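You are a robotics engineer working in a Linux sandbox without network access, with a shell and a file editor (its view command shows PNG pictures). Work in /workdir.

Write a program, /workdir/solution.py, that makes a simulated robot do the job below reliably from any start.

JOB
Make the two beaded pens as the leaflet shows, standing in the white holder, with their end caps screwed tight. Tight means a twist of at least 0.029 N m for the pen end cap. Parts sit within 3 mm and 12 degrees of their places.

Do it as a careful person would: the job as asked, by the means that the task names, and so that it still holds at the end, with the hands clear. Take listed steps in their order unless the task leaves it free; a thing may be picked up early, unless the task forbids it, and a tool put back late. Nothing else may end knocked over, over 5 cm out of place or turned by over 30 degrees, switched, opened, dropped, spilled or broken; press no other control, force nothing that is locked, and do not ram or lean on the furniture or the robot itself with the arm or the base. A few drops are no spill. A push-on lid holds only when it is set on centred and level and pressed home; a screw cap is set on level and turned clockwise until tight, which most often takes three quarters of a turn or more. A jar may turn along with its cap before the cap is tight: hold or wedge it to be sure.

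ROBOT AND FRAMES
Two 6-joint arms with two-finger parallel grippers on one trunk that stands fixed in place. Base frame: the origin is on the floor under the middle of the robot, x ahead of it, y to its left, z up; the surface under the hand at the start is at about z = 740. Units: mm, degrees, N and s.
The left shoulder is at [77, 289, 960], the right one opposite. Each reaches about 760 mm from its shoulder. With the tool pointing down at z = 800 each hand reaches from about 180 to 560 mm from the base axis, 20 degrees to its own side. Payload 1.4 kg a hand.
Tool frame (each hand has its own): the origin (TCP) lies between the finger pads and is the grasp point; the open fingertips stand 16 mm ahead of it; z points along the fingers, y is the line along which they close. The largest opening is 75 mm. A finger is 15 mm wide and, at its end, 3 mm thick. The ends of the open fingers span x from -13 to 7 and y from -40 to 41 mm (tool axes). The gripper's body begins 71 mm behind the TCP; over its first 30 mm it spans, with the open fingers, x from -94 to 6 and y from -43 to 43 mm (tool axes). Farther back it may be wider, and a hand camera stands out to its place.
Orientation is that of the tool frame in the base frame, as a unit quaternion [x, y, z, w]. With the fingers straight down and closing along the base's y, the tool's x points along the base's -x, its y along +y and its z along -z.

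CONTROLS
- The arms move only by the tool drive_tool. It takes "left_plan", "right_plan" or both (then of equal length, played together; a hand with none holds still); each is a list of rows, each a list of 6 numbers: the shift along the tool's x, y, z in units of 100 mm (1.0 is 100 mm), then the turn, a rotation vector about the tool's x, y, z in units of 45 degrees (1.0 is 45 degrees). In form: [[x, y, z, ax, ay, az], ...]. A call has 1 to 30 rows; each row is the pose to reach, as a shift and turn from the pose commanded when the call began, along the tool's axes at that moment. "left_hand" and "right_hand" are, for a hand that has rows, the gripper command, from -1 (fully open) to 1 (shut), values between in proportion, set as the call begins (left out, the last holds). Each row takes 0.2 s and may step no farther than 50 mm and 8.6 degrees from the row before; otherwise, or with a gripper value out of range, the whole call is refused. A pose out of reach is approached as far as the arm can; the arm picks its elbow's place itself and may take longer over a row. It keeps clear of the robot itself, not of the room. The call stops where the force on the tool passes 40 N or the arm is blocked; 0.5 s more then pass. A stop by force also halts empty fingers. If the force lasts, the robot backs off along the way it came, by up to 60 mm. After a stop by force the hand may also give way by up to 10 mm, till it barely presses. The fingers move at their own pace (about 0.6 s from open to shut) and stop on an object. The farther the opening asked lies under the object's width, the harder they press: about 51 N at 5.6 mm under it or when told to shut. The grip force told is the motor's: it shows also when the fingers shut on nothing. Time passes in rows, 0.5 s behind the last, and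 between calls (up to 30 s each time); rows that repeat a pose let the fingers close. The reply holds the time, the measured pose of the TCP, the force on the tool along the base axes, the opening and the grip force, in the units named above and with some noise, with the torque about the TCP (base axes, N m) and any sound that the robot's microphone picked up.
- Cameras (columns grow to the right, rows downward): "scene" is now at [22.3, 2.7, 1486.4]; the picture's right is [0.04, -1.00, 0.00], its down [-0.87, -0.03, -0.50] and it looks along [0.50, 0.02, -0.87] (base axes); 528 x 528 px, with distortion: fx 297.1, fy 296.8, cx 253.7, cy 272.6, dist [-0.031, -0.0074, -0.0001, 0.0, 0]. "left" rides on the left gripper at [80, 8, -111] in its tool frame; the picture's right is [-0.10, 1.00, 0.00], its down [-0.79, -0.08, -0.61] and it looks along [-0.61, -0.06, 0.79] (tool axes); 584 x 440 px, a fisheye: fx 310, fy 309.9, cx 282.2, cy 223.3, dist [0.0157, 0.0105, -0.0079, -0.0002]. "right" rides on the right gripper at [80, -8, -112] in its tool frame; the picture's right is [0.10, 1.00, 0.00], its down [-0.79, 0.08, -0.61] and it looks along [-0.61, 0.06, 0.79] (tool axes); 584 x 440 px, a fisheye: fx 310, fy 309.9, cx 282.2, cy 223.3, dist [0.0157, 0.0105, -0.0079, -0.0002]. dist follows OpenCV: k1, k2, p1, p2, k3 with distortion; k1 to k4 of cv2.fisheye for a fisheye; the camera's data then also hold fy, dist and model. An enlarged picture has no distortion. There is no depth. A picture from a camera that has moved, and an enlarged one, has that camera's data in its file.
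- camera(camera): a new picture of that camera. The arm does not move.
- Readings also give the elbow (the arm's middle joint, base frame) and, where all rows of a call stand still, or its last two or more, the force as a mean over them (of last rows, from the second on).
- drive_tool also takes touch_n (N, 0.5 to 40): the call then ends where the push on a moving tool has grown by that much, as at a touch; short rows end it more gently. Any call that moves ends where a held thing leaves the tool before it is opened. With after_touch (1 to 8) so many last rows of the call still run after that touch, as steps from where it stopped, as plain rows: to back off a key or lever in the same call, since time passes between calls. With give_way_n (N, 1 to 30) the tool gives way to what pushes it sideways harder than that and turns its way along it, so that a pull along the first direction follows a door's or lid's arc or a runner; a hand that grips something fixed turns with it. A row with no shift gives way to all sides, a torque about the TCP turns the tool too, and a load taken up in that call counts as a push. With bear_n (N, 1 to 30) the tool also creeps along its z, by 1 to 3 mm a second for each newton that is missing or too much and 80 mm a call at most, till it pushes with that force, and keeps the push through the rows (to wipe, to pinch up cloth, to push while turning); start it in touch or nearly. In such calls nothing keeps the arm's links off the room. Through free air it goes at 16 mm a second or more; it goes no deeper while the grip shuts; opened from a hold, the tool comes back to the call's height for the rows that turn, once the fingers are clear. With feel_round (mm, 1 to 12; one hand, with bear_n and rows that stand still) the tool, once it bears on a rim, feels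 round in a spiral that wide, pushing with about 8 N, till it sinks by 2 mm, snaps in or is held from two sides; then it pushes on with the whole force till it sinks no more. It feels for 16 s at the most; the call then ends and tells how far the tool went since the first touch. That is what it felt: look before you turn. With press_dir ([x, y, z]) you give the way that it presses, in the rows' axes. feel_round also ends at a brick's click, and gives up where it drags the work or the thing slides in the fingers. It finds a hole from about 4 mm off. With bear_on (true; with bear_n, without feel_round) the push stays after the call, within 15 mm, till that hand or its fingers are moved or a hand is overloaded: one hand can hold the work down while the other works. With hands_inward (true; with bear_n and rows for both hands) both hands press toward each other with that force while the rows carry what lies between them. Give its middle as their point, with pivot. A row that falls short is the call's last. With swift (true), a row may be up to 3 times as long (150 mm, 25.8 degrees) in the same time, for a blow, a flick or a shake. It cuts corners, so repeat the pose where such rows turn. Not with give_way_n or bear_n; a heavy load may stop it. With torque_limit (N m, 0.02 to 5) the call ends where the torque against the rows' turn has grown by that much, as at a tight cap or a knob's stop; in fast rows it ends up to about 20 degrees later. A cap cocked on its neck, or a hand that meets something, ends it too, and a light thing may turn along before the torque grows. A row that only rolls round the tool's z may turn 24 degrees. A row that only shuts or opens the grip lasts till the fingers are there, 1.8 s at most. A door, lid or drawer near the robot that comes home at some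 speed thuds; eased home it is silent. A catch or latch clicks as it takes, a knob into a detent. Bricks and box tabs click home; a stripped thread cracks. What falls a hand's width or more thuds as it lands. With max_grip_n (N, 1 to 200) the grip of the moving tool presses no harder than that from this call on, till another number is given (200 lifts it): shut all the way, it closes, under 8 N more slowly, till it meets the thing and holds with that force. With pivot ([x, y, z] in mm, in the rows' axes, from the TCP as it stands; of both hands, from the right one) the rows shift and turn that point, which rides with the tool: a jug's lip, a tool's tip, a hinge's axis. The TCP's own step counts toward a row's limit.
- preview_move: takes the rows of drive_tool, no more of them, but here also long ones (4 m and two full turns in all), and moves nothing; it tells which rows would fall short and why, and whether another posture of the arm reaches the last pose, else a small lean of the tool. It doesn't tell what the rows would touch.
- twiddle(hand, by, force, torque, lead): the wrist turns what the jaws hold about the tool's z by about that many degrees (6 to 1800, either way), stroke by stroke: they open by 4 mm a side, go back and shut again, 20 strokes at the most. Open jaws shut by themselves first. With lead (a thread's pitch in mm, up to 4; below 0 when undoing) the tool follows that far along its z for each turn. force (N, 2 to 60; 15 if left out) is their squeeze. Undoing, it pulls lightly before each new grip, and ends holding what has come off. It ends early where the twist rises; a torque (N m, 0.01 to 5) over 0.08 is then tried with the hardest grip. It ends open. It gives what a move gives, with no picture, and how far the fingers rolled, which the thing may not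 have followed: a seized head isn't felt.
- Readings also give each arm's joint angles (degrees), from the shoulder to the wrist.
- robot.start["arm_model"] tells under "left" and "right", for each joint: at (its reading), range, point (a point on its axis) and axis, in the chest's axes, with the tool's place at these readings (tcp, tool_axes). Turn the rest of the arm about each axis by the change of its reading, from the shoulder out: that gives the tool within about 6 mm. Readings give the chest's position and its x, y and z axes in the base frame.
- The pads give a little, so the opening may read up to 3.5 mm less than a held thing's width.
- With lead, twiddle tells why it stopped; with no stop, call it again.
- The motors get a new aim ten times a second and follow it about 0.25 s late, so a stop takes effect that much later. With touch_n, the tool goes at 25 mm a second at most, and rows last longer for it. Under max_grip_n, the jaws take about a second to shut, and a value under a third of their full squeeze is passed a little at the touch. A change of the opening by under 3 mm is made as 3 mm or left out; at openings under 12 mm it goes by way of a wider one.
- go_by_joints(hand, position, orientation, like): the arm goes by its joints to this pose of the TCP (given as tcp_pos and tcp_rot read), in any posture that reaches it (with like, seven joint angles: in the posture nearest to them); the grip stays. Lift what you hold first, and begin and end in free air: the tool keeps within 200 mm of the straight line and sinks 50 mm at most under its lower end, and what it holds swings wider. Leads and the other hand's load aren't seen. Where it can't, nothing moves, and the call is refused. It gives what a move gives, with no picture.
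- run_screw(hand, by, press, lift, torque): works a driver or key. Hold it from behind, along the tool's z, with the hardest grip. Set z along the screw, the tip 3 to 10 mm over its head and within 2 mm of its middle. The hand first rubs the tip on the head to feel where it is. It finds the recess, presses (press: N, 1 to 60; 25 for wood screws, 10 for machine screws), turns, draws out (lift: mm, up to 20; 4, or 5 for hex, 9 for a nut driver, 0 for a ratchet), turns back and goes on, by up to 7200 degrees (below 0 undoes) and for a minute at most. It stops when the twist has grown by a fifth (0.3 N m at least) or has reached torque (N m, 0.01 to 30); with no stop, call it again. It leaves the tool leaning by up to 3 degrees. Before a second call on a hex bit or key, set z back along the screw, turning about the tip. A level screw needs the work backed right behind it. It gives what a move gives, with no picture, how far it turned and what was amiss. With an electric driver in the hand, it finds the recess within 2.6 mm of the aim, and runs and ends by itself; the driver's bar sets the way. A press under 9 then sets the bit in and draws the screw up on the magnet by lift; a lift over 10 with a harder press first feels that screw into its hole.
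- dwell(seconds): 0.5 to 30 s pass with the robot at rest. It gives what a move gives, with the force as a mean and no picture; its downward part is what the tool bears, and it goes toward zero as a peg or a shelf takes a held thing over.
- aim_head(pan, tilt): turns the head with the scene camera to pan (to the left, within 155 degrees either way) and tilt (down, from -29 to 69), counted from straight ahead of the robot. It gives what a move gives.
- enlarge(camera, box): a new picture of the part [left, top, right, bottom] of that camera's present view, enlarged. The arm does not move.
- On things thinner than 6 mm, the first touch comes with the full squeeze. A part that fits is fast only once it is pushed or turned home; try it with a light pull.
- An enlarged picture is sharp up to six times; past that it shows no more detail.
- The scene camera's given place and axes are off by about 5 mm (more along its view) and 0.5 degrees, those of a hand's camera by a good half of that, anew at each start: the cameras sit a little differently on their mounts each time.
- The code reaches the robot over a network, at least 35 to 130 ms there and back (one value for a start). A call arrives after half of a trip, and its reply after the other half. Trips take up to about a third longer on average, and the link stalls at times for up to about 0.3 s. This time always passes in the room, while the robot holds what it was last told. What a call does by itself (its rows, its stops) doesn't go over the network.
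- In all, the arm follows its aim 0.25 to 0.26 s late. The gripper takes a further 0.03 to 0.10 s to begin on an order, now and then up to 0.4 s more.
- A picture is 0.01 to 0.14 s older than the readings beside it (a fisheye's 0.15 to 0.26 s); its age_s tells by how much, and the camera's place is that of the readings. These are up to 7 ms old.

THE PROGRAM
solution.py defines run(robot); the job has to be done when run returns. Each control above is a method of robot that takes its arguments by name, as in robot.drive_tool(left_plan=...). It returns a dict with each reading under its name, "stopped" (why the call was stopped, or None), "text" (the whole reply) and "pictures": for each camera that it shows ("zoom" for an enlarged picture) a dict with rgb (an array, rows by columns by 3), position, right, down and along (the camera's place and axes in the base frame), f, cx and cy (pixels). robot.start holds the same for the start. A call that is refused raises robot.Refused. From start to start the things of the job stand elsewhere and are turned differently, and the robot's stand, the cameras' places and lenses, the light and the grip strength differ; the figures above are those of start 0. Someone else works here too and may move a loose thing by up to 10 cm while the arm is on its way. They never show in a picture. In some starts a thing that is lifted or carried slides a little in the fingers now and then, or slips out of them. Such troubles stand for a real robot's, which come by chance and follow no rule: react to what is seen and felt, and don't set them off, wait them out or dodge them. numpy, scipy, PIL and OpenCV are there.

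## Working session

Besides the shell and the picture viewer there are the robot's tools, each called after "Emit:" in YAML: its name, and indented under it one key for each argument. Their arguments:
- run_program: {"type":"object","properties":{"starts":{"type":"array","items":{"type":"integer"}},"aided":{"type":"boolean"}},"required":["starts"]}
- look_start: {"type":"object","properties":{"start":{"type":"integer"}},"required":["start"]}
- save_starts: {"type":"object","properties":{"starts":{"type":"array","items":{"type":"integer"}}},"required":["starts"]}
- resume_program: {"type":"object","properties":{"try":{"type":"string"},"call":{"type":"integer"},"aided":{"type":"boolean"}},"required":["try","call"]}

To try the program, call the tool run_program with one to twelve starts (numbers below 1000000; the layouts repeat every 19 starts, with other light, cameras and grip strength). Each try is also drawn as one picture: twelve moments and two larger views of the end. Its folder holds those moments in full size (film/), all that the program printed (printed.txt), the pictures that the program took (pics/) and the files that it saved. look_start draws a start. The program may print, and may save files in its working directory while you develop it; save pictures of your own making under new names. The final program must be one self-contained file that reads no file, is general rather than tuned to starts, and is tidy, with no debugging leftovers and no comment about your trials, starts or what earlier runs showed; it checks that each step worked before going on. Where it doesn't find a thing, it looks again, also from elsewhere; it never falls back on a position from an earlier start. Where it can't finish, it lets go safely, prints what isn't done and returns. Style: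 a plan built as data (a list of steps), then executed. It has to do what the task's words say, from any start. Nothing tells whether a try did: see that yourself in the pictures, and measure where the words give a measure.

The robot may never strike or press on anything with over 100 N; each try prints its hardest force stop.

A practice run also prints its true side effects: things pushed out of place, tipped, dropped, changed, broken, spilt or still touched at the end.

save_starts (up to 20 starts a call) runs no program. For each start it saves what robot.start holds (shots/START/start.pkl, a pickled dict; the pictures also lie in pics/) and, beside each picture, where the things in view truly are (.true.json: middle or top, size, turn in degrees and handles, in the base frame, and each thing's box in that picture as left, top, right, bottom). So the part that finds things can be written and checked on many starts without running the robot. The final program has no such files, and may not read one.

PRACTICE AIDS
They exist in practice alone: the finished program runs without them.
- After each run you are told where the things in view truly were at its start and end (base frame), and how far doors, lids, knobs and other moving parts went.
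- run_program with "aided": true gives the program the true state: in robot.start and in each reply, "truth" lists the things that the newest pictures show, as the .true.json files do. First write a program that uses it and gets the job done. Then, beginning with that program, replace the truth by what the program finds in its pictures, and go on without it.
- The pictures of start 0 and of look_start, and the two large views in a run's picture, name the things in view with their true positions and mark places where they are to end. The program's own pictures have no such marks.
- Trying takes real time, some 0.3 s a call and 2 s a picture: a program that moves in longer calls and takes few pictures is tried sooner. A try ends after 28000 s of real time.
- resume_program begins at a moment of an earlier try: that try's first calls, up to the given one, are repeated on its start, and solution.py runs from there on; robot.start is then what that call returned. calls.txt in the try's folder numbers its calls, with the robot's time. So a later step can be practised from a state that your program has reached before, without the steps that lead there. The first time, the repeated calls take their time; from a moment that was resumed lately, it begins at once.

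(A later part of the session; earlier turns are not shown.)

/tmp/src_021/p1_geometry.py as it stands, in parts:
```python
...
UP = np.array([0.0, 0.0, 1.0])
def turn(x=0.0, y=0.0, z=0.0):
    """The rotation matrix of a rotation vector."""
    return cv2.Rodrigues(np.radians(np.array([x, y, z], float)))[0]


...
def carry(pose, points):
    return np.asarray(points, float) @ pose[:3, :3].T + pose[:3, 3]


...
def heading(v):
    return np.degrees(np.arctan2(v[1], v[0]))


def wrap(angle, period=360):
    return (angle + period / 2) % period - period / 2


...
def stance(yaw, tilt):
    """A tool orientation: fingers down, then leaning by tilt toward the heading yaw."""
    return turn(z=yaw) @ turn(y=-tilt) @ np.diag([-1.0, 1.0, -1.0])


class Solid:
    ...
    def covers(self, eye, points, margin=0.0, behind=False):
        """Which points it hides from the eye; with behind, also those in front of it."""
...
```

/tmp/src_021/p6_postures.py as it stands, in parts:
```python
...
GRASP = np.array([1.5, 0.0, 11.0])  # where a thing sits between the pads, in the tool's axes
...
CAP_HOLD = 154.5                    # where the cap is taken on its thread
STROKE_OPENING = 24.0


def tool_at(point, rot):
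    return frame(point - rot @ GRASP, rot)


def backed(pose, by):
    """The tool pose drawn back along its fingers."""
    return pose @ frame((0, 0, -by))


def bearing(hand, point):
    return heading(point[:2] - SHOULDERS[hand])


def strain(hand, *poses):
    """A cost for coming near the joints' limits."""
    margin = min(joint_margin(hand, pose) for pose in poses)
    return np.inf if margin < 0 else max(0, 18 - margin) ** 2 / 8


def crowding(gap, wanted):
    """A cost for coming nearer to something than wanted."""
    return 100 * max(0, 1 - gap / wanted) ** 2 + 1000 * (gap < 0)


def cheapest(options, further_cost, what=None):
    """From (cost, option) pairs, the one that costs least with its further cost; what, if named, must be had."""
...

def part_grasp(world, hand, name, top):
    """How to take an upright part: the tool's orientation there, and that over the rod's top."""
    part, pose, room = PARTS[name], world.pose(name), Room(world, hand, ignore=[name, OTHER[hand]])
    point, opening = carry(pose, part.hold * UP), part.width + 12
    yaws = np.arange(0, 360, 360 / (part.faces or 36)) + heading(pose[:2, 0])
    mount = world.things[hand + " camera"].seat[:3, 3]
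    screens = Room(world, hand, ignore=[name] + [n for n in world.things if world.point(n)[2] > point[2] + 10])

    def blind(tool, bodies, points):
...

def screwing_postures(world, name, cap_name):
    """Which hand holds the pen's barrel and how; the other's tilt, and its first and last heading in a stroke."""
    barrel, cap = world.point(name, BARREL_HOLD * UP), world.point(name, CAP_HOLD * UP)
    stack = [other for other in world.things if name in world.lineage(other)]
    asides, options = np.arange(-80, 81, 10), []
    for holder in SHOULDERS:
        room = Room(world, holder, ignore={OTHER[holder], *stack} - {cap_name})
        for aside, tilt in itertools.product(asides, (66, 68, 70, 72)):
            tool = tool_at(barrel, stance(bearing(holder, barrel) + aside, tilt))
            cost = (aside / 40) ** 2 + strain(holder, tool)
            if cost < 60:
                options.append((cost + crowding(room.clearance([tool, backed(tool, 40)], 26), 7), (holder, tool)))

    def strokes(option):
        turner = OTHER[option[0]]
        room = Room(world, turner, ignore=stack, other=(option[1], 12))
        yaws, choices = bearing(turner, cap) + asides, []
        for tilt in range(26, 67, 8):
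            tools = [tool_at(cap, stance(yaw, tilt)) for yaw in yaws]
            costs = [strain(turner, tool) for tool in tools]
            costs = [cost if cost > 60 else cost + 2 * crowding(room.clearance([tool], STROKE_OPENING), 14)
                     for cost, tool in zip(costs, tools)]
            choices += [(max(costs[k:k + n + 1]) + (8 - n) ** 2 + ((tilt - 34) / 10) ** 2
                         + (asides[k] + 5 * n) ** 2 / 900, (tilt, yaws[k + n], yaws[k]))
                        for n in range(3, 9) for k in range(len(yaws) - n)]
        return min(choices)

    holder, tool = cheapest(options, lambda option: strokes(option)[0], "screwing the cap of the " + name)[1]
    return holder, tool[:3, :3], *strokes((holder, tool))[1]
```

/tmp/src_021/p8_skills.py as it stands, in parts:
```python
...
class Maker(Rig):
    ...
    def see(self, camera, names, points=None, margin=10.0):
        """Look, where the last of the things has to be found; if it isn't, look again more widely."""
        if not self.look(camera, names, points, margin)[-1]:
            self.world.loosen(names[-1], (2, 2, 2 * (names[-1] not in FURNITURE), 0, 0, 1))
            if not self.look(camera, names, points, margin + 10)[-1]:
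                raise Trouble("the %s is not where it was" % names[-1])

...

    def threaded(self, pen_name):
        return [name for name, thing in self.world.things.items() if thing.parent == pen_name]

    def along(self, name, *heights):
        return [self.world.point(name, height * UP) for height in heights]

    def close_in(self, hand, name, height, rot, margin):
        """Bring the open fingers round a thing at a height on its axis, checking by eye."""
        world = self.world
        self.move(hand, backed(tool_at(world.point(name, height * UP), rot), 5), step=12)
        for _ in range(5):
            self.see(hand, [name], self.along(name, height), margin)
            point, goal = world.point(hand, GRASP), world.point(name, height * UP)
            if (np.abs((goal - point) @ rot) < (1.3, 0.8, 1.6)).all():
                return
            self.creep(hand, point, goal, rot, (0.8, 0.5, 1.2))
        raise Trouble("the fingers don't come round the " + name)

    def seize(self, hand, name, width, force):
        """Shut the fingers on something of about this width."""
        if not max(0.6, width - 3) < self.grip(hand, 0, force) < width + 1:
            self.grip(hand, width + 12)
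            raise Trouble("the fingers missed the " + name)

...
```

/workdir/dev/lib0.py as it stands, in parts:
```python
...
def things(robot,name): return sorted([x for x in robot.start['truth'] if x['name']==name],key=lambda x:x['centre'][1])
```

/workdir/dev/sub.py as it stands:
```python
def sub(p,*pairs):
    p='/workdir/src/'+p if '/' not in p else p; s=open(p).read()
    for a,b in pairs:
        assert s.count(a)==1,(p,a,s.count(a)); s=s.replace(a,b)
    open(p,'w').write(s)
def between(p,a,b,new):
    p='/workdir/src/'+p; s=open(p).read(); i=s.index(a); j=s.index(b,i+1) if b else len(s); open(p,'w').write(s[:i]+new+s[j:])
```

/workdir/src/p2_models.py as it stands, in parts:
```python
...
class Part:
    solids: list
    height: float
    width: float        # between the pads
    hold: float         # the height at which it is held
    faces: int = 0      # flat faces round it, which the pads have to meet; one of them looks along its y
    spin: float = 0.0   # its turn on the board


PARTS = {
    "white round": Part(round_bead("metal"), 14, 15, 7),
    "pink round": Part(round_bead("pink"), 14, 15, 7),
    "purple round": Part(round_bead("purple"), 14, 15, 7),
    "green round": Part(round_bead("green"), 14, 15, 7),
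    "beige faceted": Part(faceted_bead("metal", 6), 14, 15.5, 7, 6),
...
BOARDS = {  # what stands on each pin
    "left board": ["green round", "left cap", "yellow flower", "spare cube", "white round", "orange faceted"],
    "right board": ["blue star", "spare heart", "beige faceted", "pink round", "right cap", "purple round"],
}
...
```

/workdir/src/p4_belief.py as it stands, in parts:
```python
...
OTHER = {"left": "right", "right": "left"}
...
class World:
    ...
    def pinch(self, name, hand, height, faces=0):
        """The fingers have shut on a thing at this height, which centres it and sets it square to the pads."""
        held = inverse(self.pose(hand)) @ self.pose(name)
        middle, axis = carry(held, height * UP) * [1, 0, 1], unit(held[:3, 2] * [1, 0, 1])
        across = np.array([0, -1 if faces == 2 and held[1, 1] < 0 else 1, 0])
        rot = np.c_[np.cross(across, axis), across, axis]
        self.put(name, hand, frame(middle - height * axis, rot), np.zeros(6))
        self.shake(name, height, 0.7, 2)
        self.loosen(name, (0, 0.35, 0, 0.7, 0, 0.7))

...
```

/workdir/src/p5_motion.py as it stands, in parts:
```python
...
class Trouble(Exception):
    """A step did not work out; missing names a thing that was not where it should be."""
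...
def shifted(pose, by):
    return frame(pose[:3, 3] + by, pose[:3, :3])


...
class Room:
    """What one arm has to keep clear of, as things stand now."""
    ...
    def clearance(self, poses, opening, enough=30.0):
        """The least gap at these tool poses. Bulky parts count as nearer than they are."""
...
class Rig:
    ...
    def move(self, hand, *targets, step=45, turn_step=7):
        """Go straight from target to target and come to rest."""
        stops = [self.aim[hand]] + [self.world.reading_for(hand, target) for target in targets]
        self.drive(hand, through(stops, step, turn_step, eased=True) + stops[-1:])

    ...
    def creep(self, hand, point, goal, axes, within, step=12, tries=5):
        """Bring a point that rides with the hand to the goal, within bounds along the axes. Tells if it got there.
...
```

```bash
cd /workdir; tail -32 runs/019_start51/log.txt | cut -c1-260; cat runs/021_start70/printed.txt; grep -h "max_grip_n': 200, '[a-z_]*': 1" runs/021_start70/log.txt runs/020_start2/log.txt runs/01[3-7]_start2/log.txt | awk '{for(i=1;i<=NF;i++) if($i=="w") print $(i+1),$(i+2)}' | tr '\n' ';'; python3 - <<'E'
from PIL import Image
import glob
for f in sorted(glob.glob('/workdir/runs/021_start70/pics/*.png'))[:12]: print(f, Image.open(f).size)
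E
```

```text
 29   43.7 play left 3  at [379.9 -65.  774.4] err [-1.91 -0.78  2.39] 0.1 F [-1.0, 1.2, 0.5] w 23.8 0.0  
 30   44.9 play left 3  at [379.8 -65.1 774.5] err [-1.44 -1.28  2.64] 0.1 F [-1.1, -0.4, -0.2] w 23.8 0.1  
 31   46.0 play left 3  at [379.2 -64.3 772.7] err [-1.51 -1.05  0.86] 0.3 F [-0.3, -1.4, 1.0] w 23.8 0.2  
 32   47.2 play left 3  at [379.2 -64.3 772.8] err [-1.54 -0.86 -0.21] 0.3 F [0.8, -0.7, -0.6] w 23.8 0.1  
 33   48.4 play left 3  at [379.3 -64.1 772.9] err [-1.48 -0.49 -1.18] 0.2 F [0.0, -1.3, 0.5] w 23.8 0.1  
 34   49.5 play left 3  at [379.  -63.8 772.8] err [-1.7  -0.02 -2.29] 0.3 F [-0.1, -0.2, -1.0] w 23.8 0.0  
 35   50.7 play left 3  at [379.1 -64.  774.7] err [-1.78  0.29 -1.44] 0.3 F [-1.1, 0.7, -0.1] w 23.8 0.0  
 36   50.7    fit left pink pen OK 0.84 [ 0.23  0.41 -0.27  0.05 -0.11 -0.02]
 37   52.1 play left 3  at [378.6 -64.5 774.6] err [-1.57 -0.14 -0.59] 0.3 F [-0.4, 0.3, -0.6] w 23.8 0.1  
 38   53.3 play left 3  at [379.6 -65.2 775.7] err [-1.34 -1.    1.27] 0.2 F [-0.3, 1.1, 0.2] w 23.8 0.0  
 39   54.4 play left 3  at [378.6 -64.2 772.9] err [-2.19 -0.84  0.21] 0.3 F [0.3, 0.0, -0.2] w 23.8 0.2  
 40   55.6 play left 3  at [379.6 -64.7 774.1] err [-1.84 -1.22  0.52] 0.2 F [-1.1, 0.5, 0.6] w 23.8 0.1  
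 41   55.6    fit left pink pen OK 0.87 [-0.28 -0.78 -0.12 -0.07 -0.01  0.04]
 42   57.0 play left 3  at [379.7 -64.2 772.8] err [-1.09 -1.24 -0.33] 0.2 F [-0.3, -0.2, 0.9] w 23.8 0.1  
 43   58.1 play left 3  at [379.5 -64.3 772.8] err [-0.87 -1.14 -1.42] 0.2 F [-0.2, 0.2, 0.7] w 23.8 0.1  
 44   59.3 play left 3  at [378.9 -64.1 773.7] err [-1.08 -0.86 -1.52] 0.3 F [0.0, 0.3, -0.2] w 23.8 0.1  
 45   59.3    fit left pink pen OK 0.90 [-0.08 -0.01  0.35 -0.02 -0.07  0.01]
 46   60.6 play left 3  at [378.8 -63.9 773.6] err [-0.55 -0.96 -1.31] 0.3 F [-0.9, 0.6, 0.0] w 23.8 0.0  
 47   61.8 play left 3  at [378.2 -62.7 772.6] err [-1.55  0.54 -2.51] 0.5 F [0.1, -0.7, -0.2] w 23.8 0.1  
 48   63.0 play left 3  at [379.1 -64.5 775.7] err [-1.5   0.1  -0.56] 0.3 F [0.1, -0.1, -0.8] w 23.8 0.1  
 49   64.2 play left 3  at [379.7 -64.9 775.4] err [-1.12 -0.6   0.9 ] 0.3 F [0.6, -0.7, -0.4] w 23.8 0.0  
 50   65.3 play left 3  at [379.1 -63.5 772.8] err [-1.45  0.17 -0.39] 0.3 F [1.3, -2.0, -0.4] w 23.8 0.1  
 51   66.5 play left 3  at [378.9 -63.7 773.1] err [-1.69  0.74 -1.21] 0.3 F [-0.7, 0.1, 0.2] w 23.8 0.0  
 52   67.7 play left 3  at [379.9 -64.8 774.6] err [-0.92  0.11 -0.42] 0.3 F [0.3, 0.2, -1.1] w 23.8 0.2  
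 53   68.8 play left 3  at [379.1 -65.  774.6] err [-1.01 -0.49 -0.22] 0.2 F [-0.3, 1.0, 0.3] w 23.8 0.0  
 53   68.8 == seize left pink pen
 54   71.8 play left 7 {'max_grip_n': 25, 'left_hand': 1.0} at [379.8 -65.7 776.8] err [-0.31 -1.19  1.98] 0.3 F [-0.1, 2.0, 0.4] w 1.6 25.9  
 55   73.8 play left 7  at [378.7 -64.4 806.1] err [-1.13  1.13 -5.96] 0.5 F [0.6, -0.2, -0.2] w 1.6 26.0  
 56   73.8    fit left pink pen OK 0.76 [-0.64  1.66  1.25 -0.3   0.3  -0.04]
 57   76.4 play left 29  at [383.7 -49.8 816.8] err [-124.43 -116.05 -121.88] 89.5 F [0.1, 0.1, -0.2] w 0.0 44.8 stopped in row 6 (left hand): the held thing left the tool; the commanded pose is now the measured one stopped in row 6 (left hand): the held thing
 57   76.4 TROUBLE the left arm met something
 57   76.4 CHECKPOINT trouble
all done
10.5 59.1;10.5 58.8;10.3 58.6;10.7 59.2;10.9 59.1;10.5 58.7;10.3 58.6;10.5 59.1;10.7 59.0;10.7 59.0;10.1 59.1;10.3 59.1;10.7 58.9;10.9 58.8;10.5 59.0;10.5 59.2;10.7 59.0;10.7 58.6;10.5 59.0;10.7 59.1;10.5 59.3;10.1 59.3;10.1 59.0;10.3 59.0;10.5 59.1;10.7 59.2;10.7 59.9;10.7 58.7;10.7 59.3;10.5 58.9;10.1 59.3;10.3 58.6;10.5 59.5;10.5 58.8;10.5 59.0;10.5 58.6;10.7 59.4;10.7 59.2;10.7 58.8;10.7 58.5;10.5 58.2;10.1 59.5;10.3 58.5;10.1 59.0;10.5 59.6;10.5 58.5;10.7 58.8;10.7 58.6;10.5 58.7;10.3 58.4;10.7 43.8;10.7 50.0;10.7 50.2;10.4 49.9;10.7 50.0;10.7 49.7;10.7 50.0;10.7 50.1;10.4 49.8;10.4 49.7;10.4 50.5;/workdir/runs/021_start70/pics/000_left.png (584, 440)
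/workdir/runs/021_start70/pics/000_right.png (584, 440)
/workdir/runs/021_start70/pics/000_scene.png (528, 528)
/workdir/runs/021_start70/pics/005_scene.png (528, 528)
/workdir/runs/021_start70/pics/006_zoom.png (528, 528)
/workdir/runs/021_start70/pics/007_zoom.png (528, 528)
/workdir/runs/021_start70/pics/008_zoom.png (528, 528)
/workdir/runs/021_start70/pics/009_zoom.png (528, 528)
/workdir/runs/021_start70/pics/010_zoom.png (528, 528)
/workdir/runs/021_start70/pics/013_right.png (584, 440)
/workdir/runs/021_start70/pics/015_right.png (584, 440)
/workdir/runs/021_start70/pics/019_left.png (584, 440)
```

View /workdir/runs/019_start51/film.png

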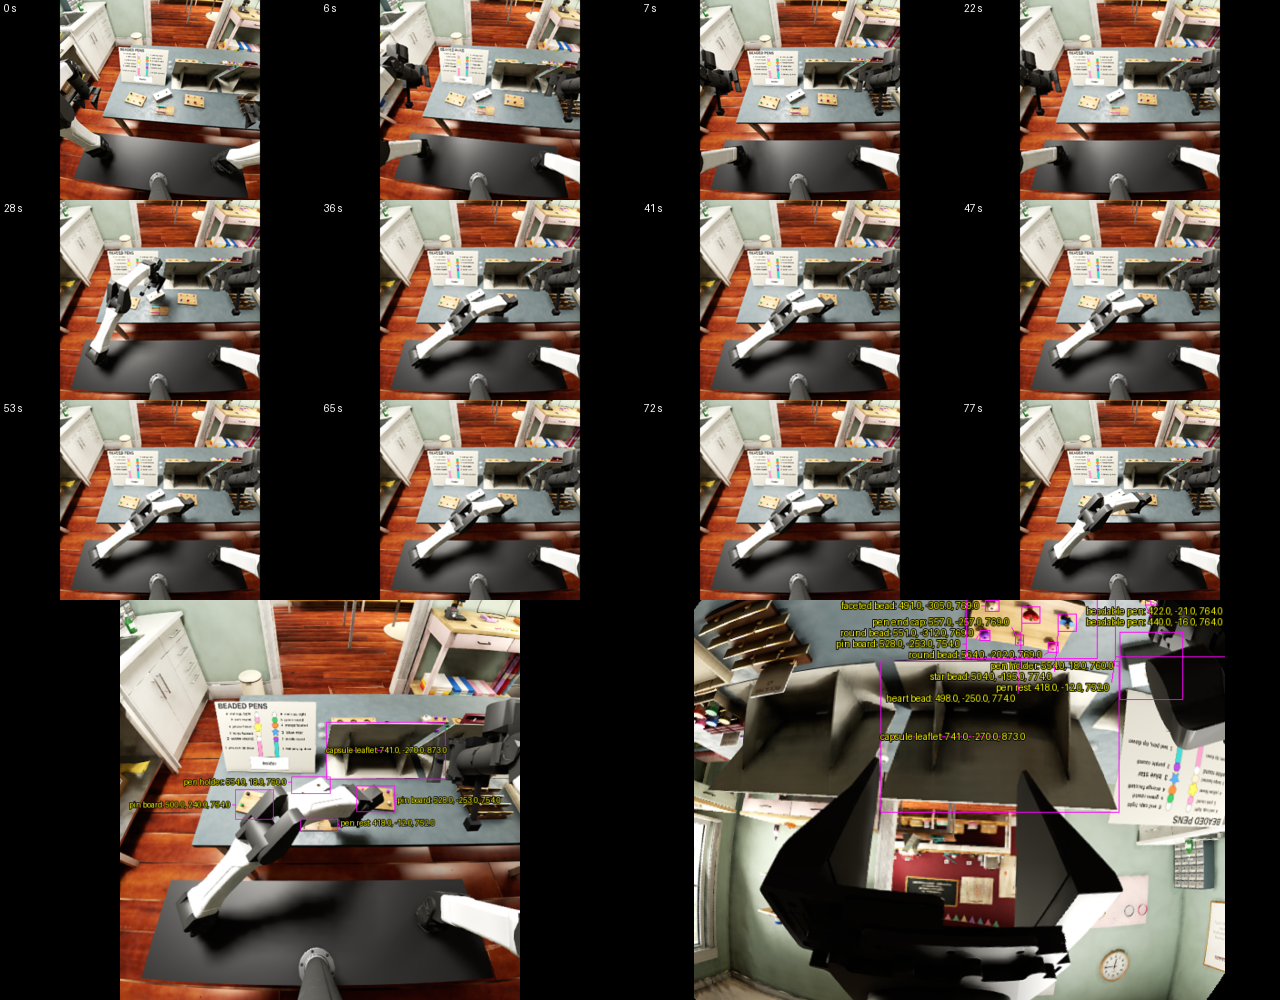

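```bash
cd /workdir; tail -62 runs/021_start61/log.txt | cut -c1-170; grep -h LOWERED runs/021_start*/log.txt | awk '{$1="";$2="";$3="";print}' | tr '\n' ';'
```

```text
 60   92.9    fit left left board OK 0.85 [-3.04  0.81 -0.42 -0.24  0.23  0.36]
 61   95.6 play left 8  at [503.7 195.9 783.7] err [-0.37 -0.49  0.54] 0.2 F [-1.3, 0.2, 0.6] w 27.1 0.1  
 62   95.6    fit left white round OK 1.00 [-0.68  0.23  0.36 -0.02  0.02  0.36]
 63   96.9 play left 3  at [504.8 195.7 780.6] err [-0.95 -0.21  0.07] 0.6 F [-0.7, -0.4, 1.0] w 27.1 0.1  
 64   98.1 play left 3  at [508.8 195.  780.9] err [ 1.14 -0.59  1.97] 0.3 F [-0.7, -0.7, 0.8] w 27.1 0.0  
 65   99.2 play left 3  at [505.8 195.2 779.3] err [ 1.71 -1.34  1.92] 0.3 F [-0.8, 0.0, 0.5] w 27.1 0.0  
 66   99.2    fit left white round OK 1.00 [ 1.14 -0.2   0.17 -0.01 -0.    0.25]
 67  100.5 play left 3  at [506.9 195.9 779.5] err [1.36 0.22 1.57] 0.4 F [-0.2, 0.2, -0.7] w 27.1 0.1  
 68  101.7 play left 3  at [506.1 195.2 779.1] err [ 2.04 -0.1   1.79] 0.6 F [-0.3, 0.9, 0.6] w 27.1 0.0  
 69  101.7    fit left white round OK 1.00 [ 0.2  -0.03 -0.1  -0.01 -0.01  0.2 ]
 69  101.7 == seize left white round
 70  104.8 play left 7 {'max_grip_n': 15, 'left_hand': 1.0} at [506.1 194.9 778.7] err [ 1.94 -0.5   1.29] 0.4 F [-0.3, 0.6, 0.3] w 13.6 8.7  
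 71  104.8    fit left white round OK 0.98 [ 0.02  0.35  0.35 -0.03 -0.    0.01]
 72  107.8 play left 11  at [503.1 196.1 797.6] err [-2.84  1.04 -6.08] 0.8 F [0.0, -0.3, -0.1] w 13.6 9.7  
 73  107.8    fit left white round OK 0.98 [ 0.01  0.24  0.07 -0.02  0.    0.  ]
 73  107.8       held white round true-belief [10.7 -8.  -0.4] tilt true 1 belief 1
 74  111.6 play left 14  at [519.   15.4 931.2] err [0.9  0.8  0.58] 0.2 F [-1.0, 1.2, -1.3] w 13.6 9.8  
 75  115.6 play right 16  at [449.6 -47.7 933.7] err [-0.92 -0.63 -0.94] 0.4 F [-0.8, -0.8, 0.3] w 30.4 0.1  
 76  115.6    fit right pink pen OK 0.97 [-1.16  0.64  0.54  0.01  0.16  0.1 ]
 76  115.6    fit right white round OK 0.47 [-1.19  0.52 -0.69 -0.19 -0.38  0.08]
 76  115.6       held white round true-belief [ 8.7 -6.9 -0.2] tilt true 1 belief 0
 77  115.6    fit left pink pen OK 0.96 [ 0.13  0.94 -0.18 -0.18 -0.27  0.02]
 77  115.6    fit left white round OK 0.96 [ 0.17 -0.04  0.39 -0.01  0.12 -0.  ]
 77  115.6       held white round true-belief [ 9.  -6.8 -0.7] tilt true 1 belief 0
 78  117.5 play left 3  at [518.4  14.7 928.5] err [-0.07  1.08  1.11] 0.2 F [-0.6, 1.0, -0.7] w 13.6 9.6  
 79  118.7 play left 3  at [520.4  13.5 927. ] err [0.   0.68 2.22] 0.2 F [-0.4, 0.4, 0.3] w 13.6 9.4  
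 80  119.8 play left 3  at [518.6  14.4 922.3] err [0.11 0.06 0.8 ] 0.1 F [0.5, -0.3, 0.1] w 13.6 9.4  
 81  121.0 play left 3  at [520.7  14.  918.8] err [ 0.38  0.33 -0.27] 0.3 F [-0.7, 1.1, -0.1] w 13.6 8.8  
 82  122.1 play left 3  at [520.6  13.8 918. ] err [ 2.64 -0.34  0.03] 0.4 F [0.3, 0.1, 0.0] w 13.6 8.6  
 83  123.3 play left 3  at [518.3  15.1 916.7] err [ 1.41  0.34 -0.95] 0.2 F [-1.6, 0.5, 0.0] w 13.6 8.9  
 84  124.4 play left 3  at [520.7  13.6 921.3] err [ 1.32  0.28 -3.92] 0.5 F [4.0, -3.1, 0.7] w 13.6 9.1  
 85  125.5 play left 3  at [518.7  14.6 919.6] err [ 1.71 -0.16  2.18] 0.3 F [-0.5, 0.7, -0.5] w 13.6 9.2  
 86  126.7 play left 3  at [519.5  14.1 915.2] err [ 0.78  0.38 -3.1 ] 0.4 F [-2.3, 1.7, -1.4] w 13.6 8.9  
 87  127.8 play left 3  at [518.9  15.1 918. ] err [ 0.44  0.08 -7.87] 1.1 F [-0.4, -0.3, -0.6] w 13.6 9.7  
 88  129.0 play left 3  at [520.9  13.5 920.9] err [ 0.61 -0.42 -5.74] 0.8 F [1.2, -0.5, 0.2] w 13.6 9.4  
 89  130.1 play left 3  at [518.2  15.5 917.3] err [ 0.43  0.04 -1.97] 0.2 F [-0.6, 0.4, -0.3] w 13.6 9.1  
 90  130.1    fit right pink pen OK 1.00 [ 0.11 -0.06  0.47  0.02  0.02 -0.02]
 90  130.1    fit right white round OK 0.69 [ 0.47  0.05 -0.96 -0.4   1.32 -0.03]
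 90  130.1       held white round true-belief [ 8.1 -6.7  0.2] tilt true 2 belief 2
 91  130.1    fit left pink pen OK 1.00 [-0.46  0.66  0.22  0.01 -0.02  0.05]
 91  130.1    fit left white round OK 0.98 [ 0.11 -0.    0.02  0.    0.12 -0.01]
 91  130.1       held white round true-belief [ 8.7 -6.5  0.1] tilt true 2 belief 2
 92  132.0 play left 3  at [519.4  13.8 918.4] err [-0.81  0.68 -7.43] 1.1 F [0.3, -0.7, -0.1] w 13.6 9.2  
 93  133.1 play left 3  at [519.7  14.5 918.6] err [-0.71  1.06 -7.23] 1.1 F [-0.1, 0.3, 0.3] w 13.6 8.9  
 94  133.1    fit right pink pen OK 1.00 [ 0.09 -0.03  0.03  0.01  0.01 -0.02]
 94  133.1    fit right white round OK 0.80 [ 0.16  0.08 -0.17 -0.16  0.32 -0.01]
 94  133.1       held white round true-belief [ 7.7 -6.  -0. ] tilt true 1 belief 2
 95  133.1    fit left pink pen OK 0.98 [-0.23  0.53  0.41 -0.06 -0.02  0.02]
 95  133.1    fit left white round OK 0.98 [ 0.06 -0.02 -0.03  0.01  0.07 -0.01]
 95  133.1       held white round true-belief [ 8.  -5.7 -0.1] tilt true 1 belief 2
 95  133.1 == lower left white round pink pen
 96  134.9 play left 3  at [520.5  12.8 916. ] err [ 0.52 -0.25 -1.94] 0.2 F [1.2, -0.1, 0.1] w 13.6 9.3  
 97  136.1 play left 3  at [518.8  14.9 916.1] err [ 0.75 -0.15  1.02] 0.1 F [-1.7, 0.5, 0.6] w 13.6 9.5  
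 98  137.2 play left 3  at [520.4  13.2 914.8] err [ 0.94 -0.05  1.63] 0.2 F [0.7, 0.5, 0.2] w 13.6 9.0  
 99  138.3 play left 3  at [520.6  13.5 913.8] err [ 2.49 -1.79  3.67] 0.7 F [-0.8, 0.0, -0.9] w 13.6 8.8  
100  139.5 play left 3  at [520.5  13.4 913.8] err [ 3.29 -2.47  6.11] 1.1 F [-0.6, 0.7, 0.7] w 13.6 9.0  
101  140.6 play left 3  at [521.6  13.6 913.8] err [ 5.32 -2.86  8.75] 1.8 F [-0.6, 0.2, 2.2] w 13.6 8.9  
102  141.8 play left 3  at [519.9  14.  913.8] err [ 6.87 -3.15 11.49] 2.2 F [-1.2, 0.8, 0.9] w 13.6 9.4  
103  142.9 play left 3  at [520.5  13.2 913.6] err [ 7.72 -4.1  13.91] 2.9 F [0.4, -0.6, 3.4] w 13.6 9.2  
104  144.1 play left 2  at [523.   13.1 915.1] err [ 2.4 -0.1  1.5] 0.6 F [3.8, -2.5, 1.8] w 13.6 9.3  
104  144.1 TROUBLE the left arm is held up
104  144.1 CHECKPOINT trouble
   [ -0.66 0.61 146.75];   [ 0.24 -0.13 138.01];   [ -0.04 0.86 144.26];   [ -0.07 0.78 134.91];   [ -0.33 -0.2 146.85];   [ -0.21 0.05 135.1 ];   [ 0.42 0.33 147.55];   [ 0.49 0.24 137.87];   [ -0.21 0.26 147.71];   [ -0.48 -0.24 136.94];   [ -0.7 -0.17 147.08];   [ -0.43 -0.26 136.69];   [ 0.8 -0.6 148.07];   [ -0.65 0.46 136.93];   [ 0.6 -0.29 146.84];   [ -0.58 -0.07 135.62];   [ -0.41 0.63 145.95];   [ -0. 0.92 138.05];   [ 0.28 0.32 146.35];   [ -0.1 0.16 136.83];   [ -0.24 -0.23 146.64];   [ 0.24 -0.69 135.7 ];   [ -0.37 -0.15 147.27];   [ -0.09 0.72 136.41];   [ -0.38 0.62 146.65];   [ 0.01 0.96 137.23];   [ 0.02 -0. 147.38];   [ 0.28 -0.12 147.6 ];   [ -0.43 -0.73 136.57];   [ -0.53 -0.15 147.01];   [ 0.08 -0.01 138.02];   [ -0.4 0.12 147.8 ];   [ -0.29 0.88 135.61];   [ 0.06 0.42 147.59];   [ 0.5 0.38 136.85];   [ -0.02 0.09 147.73];
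```

```bash
cd /workdir; cat > /tmp/e1.py <<'E'
exec(open('dev/sub.py').read())
between('p6_postures.py','def part_grasp(','def screwing_postures','''def part_grasp(world, name, top):
    """How to take a part: the hand, the tool's pose in the part's axes, and its orientation over the rod's top."""
    part, pose = PARTS[name], world.pose(name)
    point, loose = carry(pose, part.hold * UP), world.things[name].parent not in BOARDS
    lying = pose[2, 2] < 0.9
    yaws = np.arange(0, 360, 90 if lying and part.faces == 2 else 360 / part.faces if part.faces and not lying else 10)
    rooms = {hand: Room(world, hand, ignore=[name, OTHER[hand]]) for hand in SHOULDERS}
    screens = Room(world, "left", ignore=[name] + [n for n in world.things if world.point(n)[2] > point[2] + 10]).bodies

    def blind(hand, tool, bodies, points):
        eye = carry(tool, world.things[hand + " camera"].seat[:3, 3])
        return np.any([solid.covers(eye, points, 3) for solid in bodies], axis=0).mean()

    def taking(hand, tilt):
        def further_cost(grasp):
            tool = pose @ grasp
            gap = rooms[hand].clearance([tool, backed(tool, 30)], part.across(grasp) + 12)
            return (crowding(gap + 2 * loose, 4 + 2 * loose)
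                    + 20 * blind(hand, tool, screens, point + np.outer((-5, 5), UP)))

        options = []
        for yaw in yaws:
            grasp = backed(tool_at(part.hold * UP, stance(yaw, tilt)), 1.5 * loose)
            tool = pose @ grasp
            options.append(((wrap(heading(tool[:, 1]) - 90 - bearing(hand, point)) / 30) ** 2
                            + strain(hand, tool, shifted(tool, 25 * UP)), grasp))
        return cheapest(options, further_cost)

    def putting(hand, tilt):
        def further_cost(tool):
            others = [solid for solid in rooms[hand].bodies if np.linalg.norm((solid.middle - top)[:2]) > 20]
            return (crowding(rooms[hand].clearance([shifted(tool, 10 * UP), backed(tool, 50)], part.width + 12), 9)
                    + 30 * blind(hand, tool, others, top + np.outer((-30, -15, 0, 15), UP)))

        tools = {aside: tool_at(top + part.hold * UP, stance(bearing(hand, top) + aside, tilt))
                 for aside in range(-40, 41, 10)}
        return cheapest([(((aside - ACROSS[hand]) / 20) ** 2
                          + strain(hand, shifted(tool, 20 * UP), shifted(tool, -20 * UP)), tool)
                         for aside, tool in tools.items()], further_cost)

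    nearer = min(SHOULDERS, key=lambda hand: np.linalg.norm(point[:2] - SHOULDERS[hand]))
    hand, tilt = cheapest([(((tilt - 33) / 7) ** 2 + 40 * (hand != nearer), (hand, tilt))
                           for hand in SHOULDERS for tilt in [*range(24, 58, 3), 63, 70, 77, 84]],
                          lambda option: taking(*option)[0] + putting(*option)[0], "the " + name)[1]
    return hand, taking(hand, tilt)[1], putting(hand, tilt)[1][:3, :3]


''')
sub('p6_postures.py',('STROKE_OPENING = 24.0\n','STROKE_OPENING = 24.0\nACROSS = {"left": -12, "right": 12}  # a turn of the hand that shows its load to the other one\n'))
sub('p2_models.py',('''    spin: float = 0.0   # its turn on the board
''','''    spin: float = 0.0   # its turn on the board

    def across(self, grasp):
        """Its width between the pads of a tool at this pose in its axes."""
        return 22.5 if self.faces == 2 and abs(grasp[0, 1]) > 0.7 else self.width
'''))
sub('p4_belief.py',('''        across = np.array([0, -1 if faces == 2 and held[1, 1] < 0 else 1, 0])
        rot = np.c_[np.cross(across, axis), across, axis]
''','''        square = np.c_[np.cross([0, 1, 0], axis), [0, 1, 0], axis]
        rot = max((square @ turn(z=spin) for spin in range(0, 360, 90 if faces == 2 else 360)),
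                  key=lambda option: option[:, 1] @ held[:3, 1])
'''))
between('p8_skills.py','    def threaded(','    def along(','')
between('p8_skills.py','    def close_in(','    def seize(','''    def close_in(self, hand, name, spot, rot, margin):
        """Bring the open fingers round a spot, given in a thing's axes, checking by eye."""
        world = self.world
        self.move(hand, backed(tool_at(world.point(name, spot), rot), 3), step=12)
        for _ in range(5):
            self.creep(hand, world.point(hand, GRASP), world.point(name, spot), rot, (1.3, 0.8, 1.5), tries=3)
            self.see(hand, [name], [world.point(name, spot)], margin)
            if (np.abs((world.point(name, spot) - world.point(hand, GRASP)) @ rot) < (1.8, 1.2, 2.0)).all():
                return
        raise Trouble("the fingers don't come round the " + name)

''')
E
python3 /tmp/e1.py; grep -n "ON_PIN\|backed(tool_at(world.point(name, height" src/*
```

```text
src/p4_belief.py:10:ON_PIN = (0.25, 0.25, 0.1, 0.5, 0.5, 2)
src/p4_belief.py:227:            self.put(part, name, frame((*pin, SEAT), turn(z=PARTS[part].spin)), ON_PIN, PARTS[part].solids)
```

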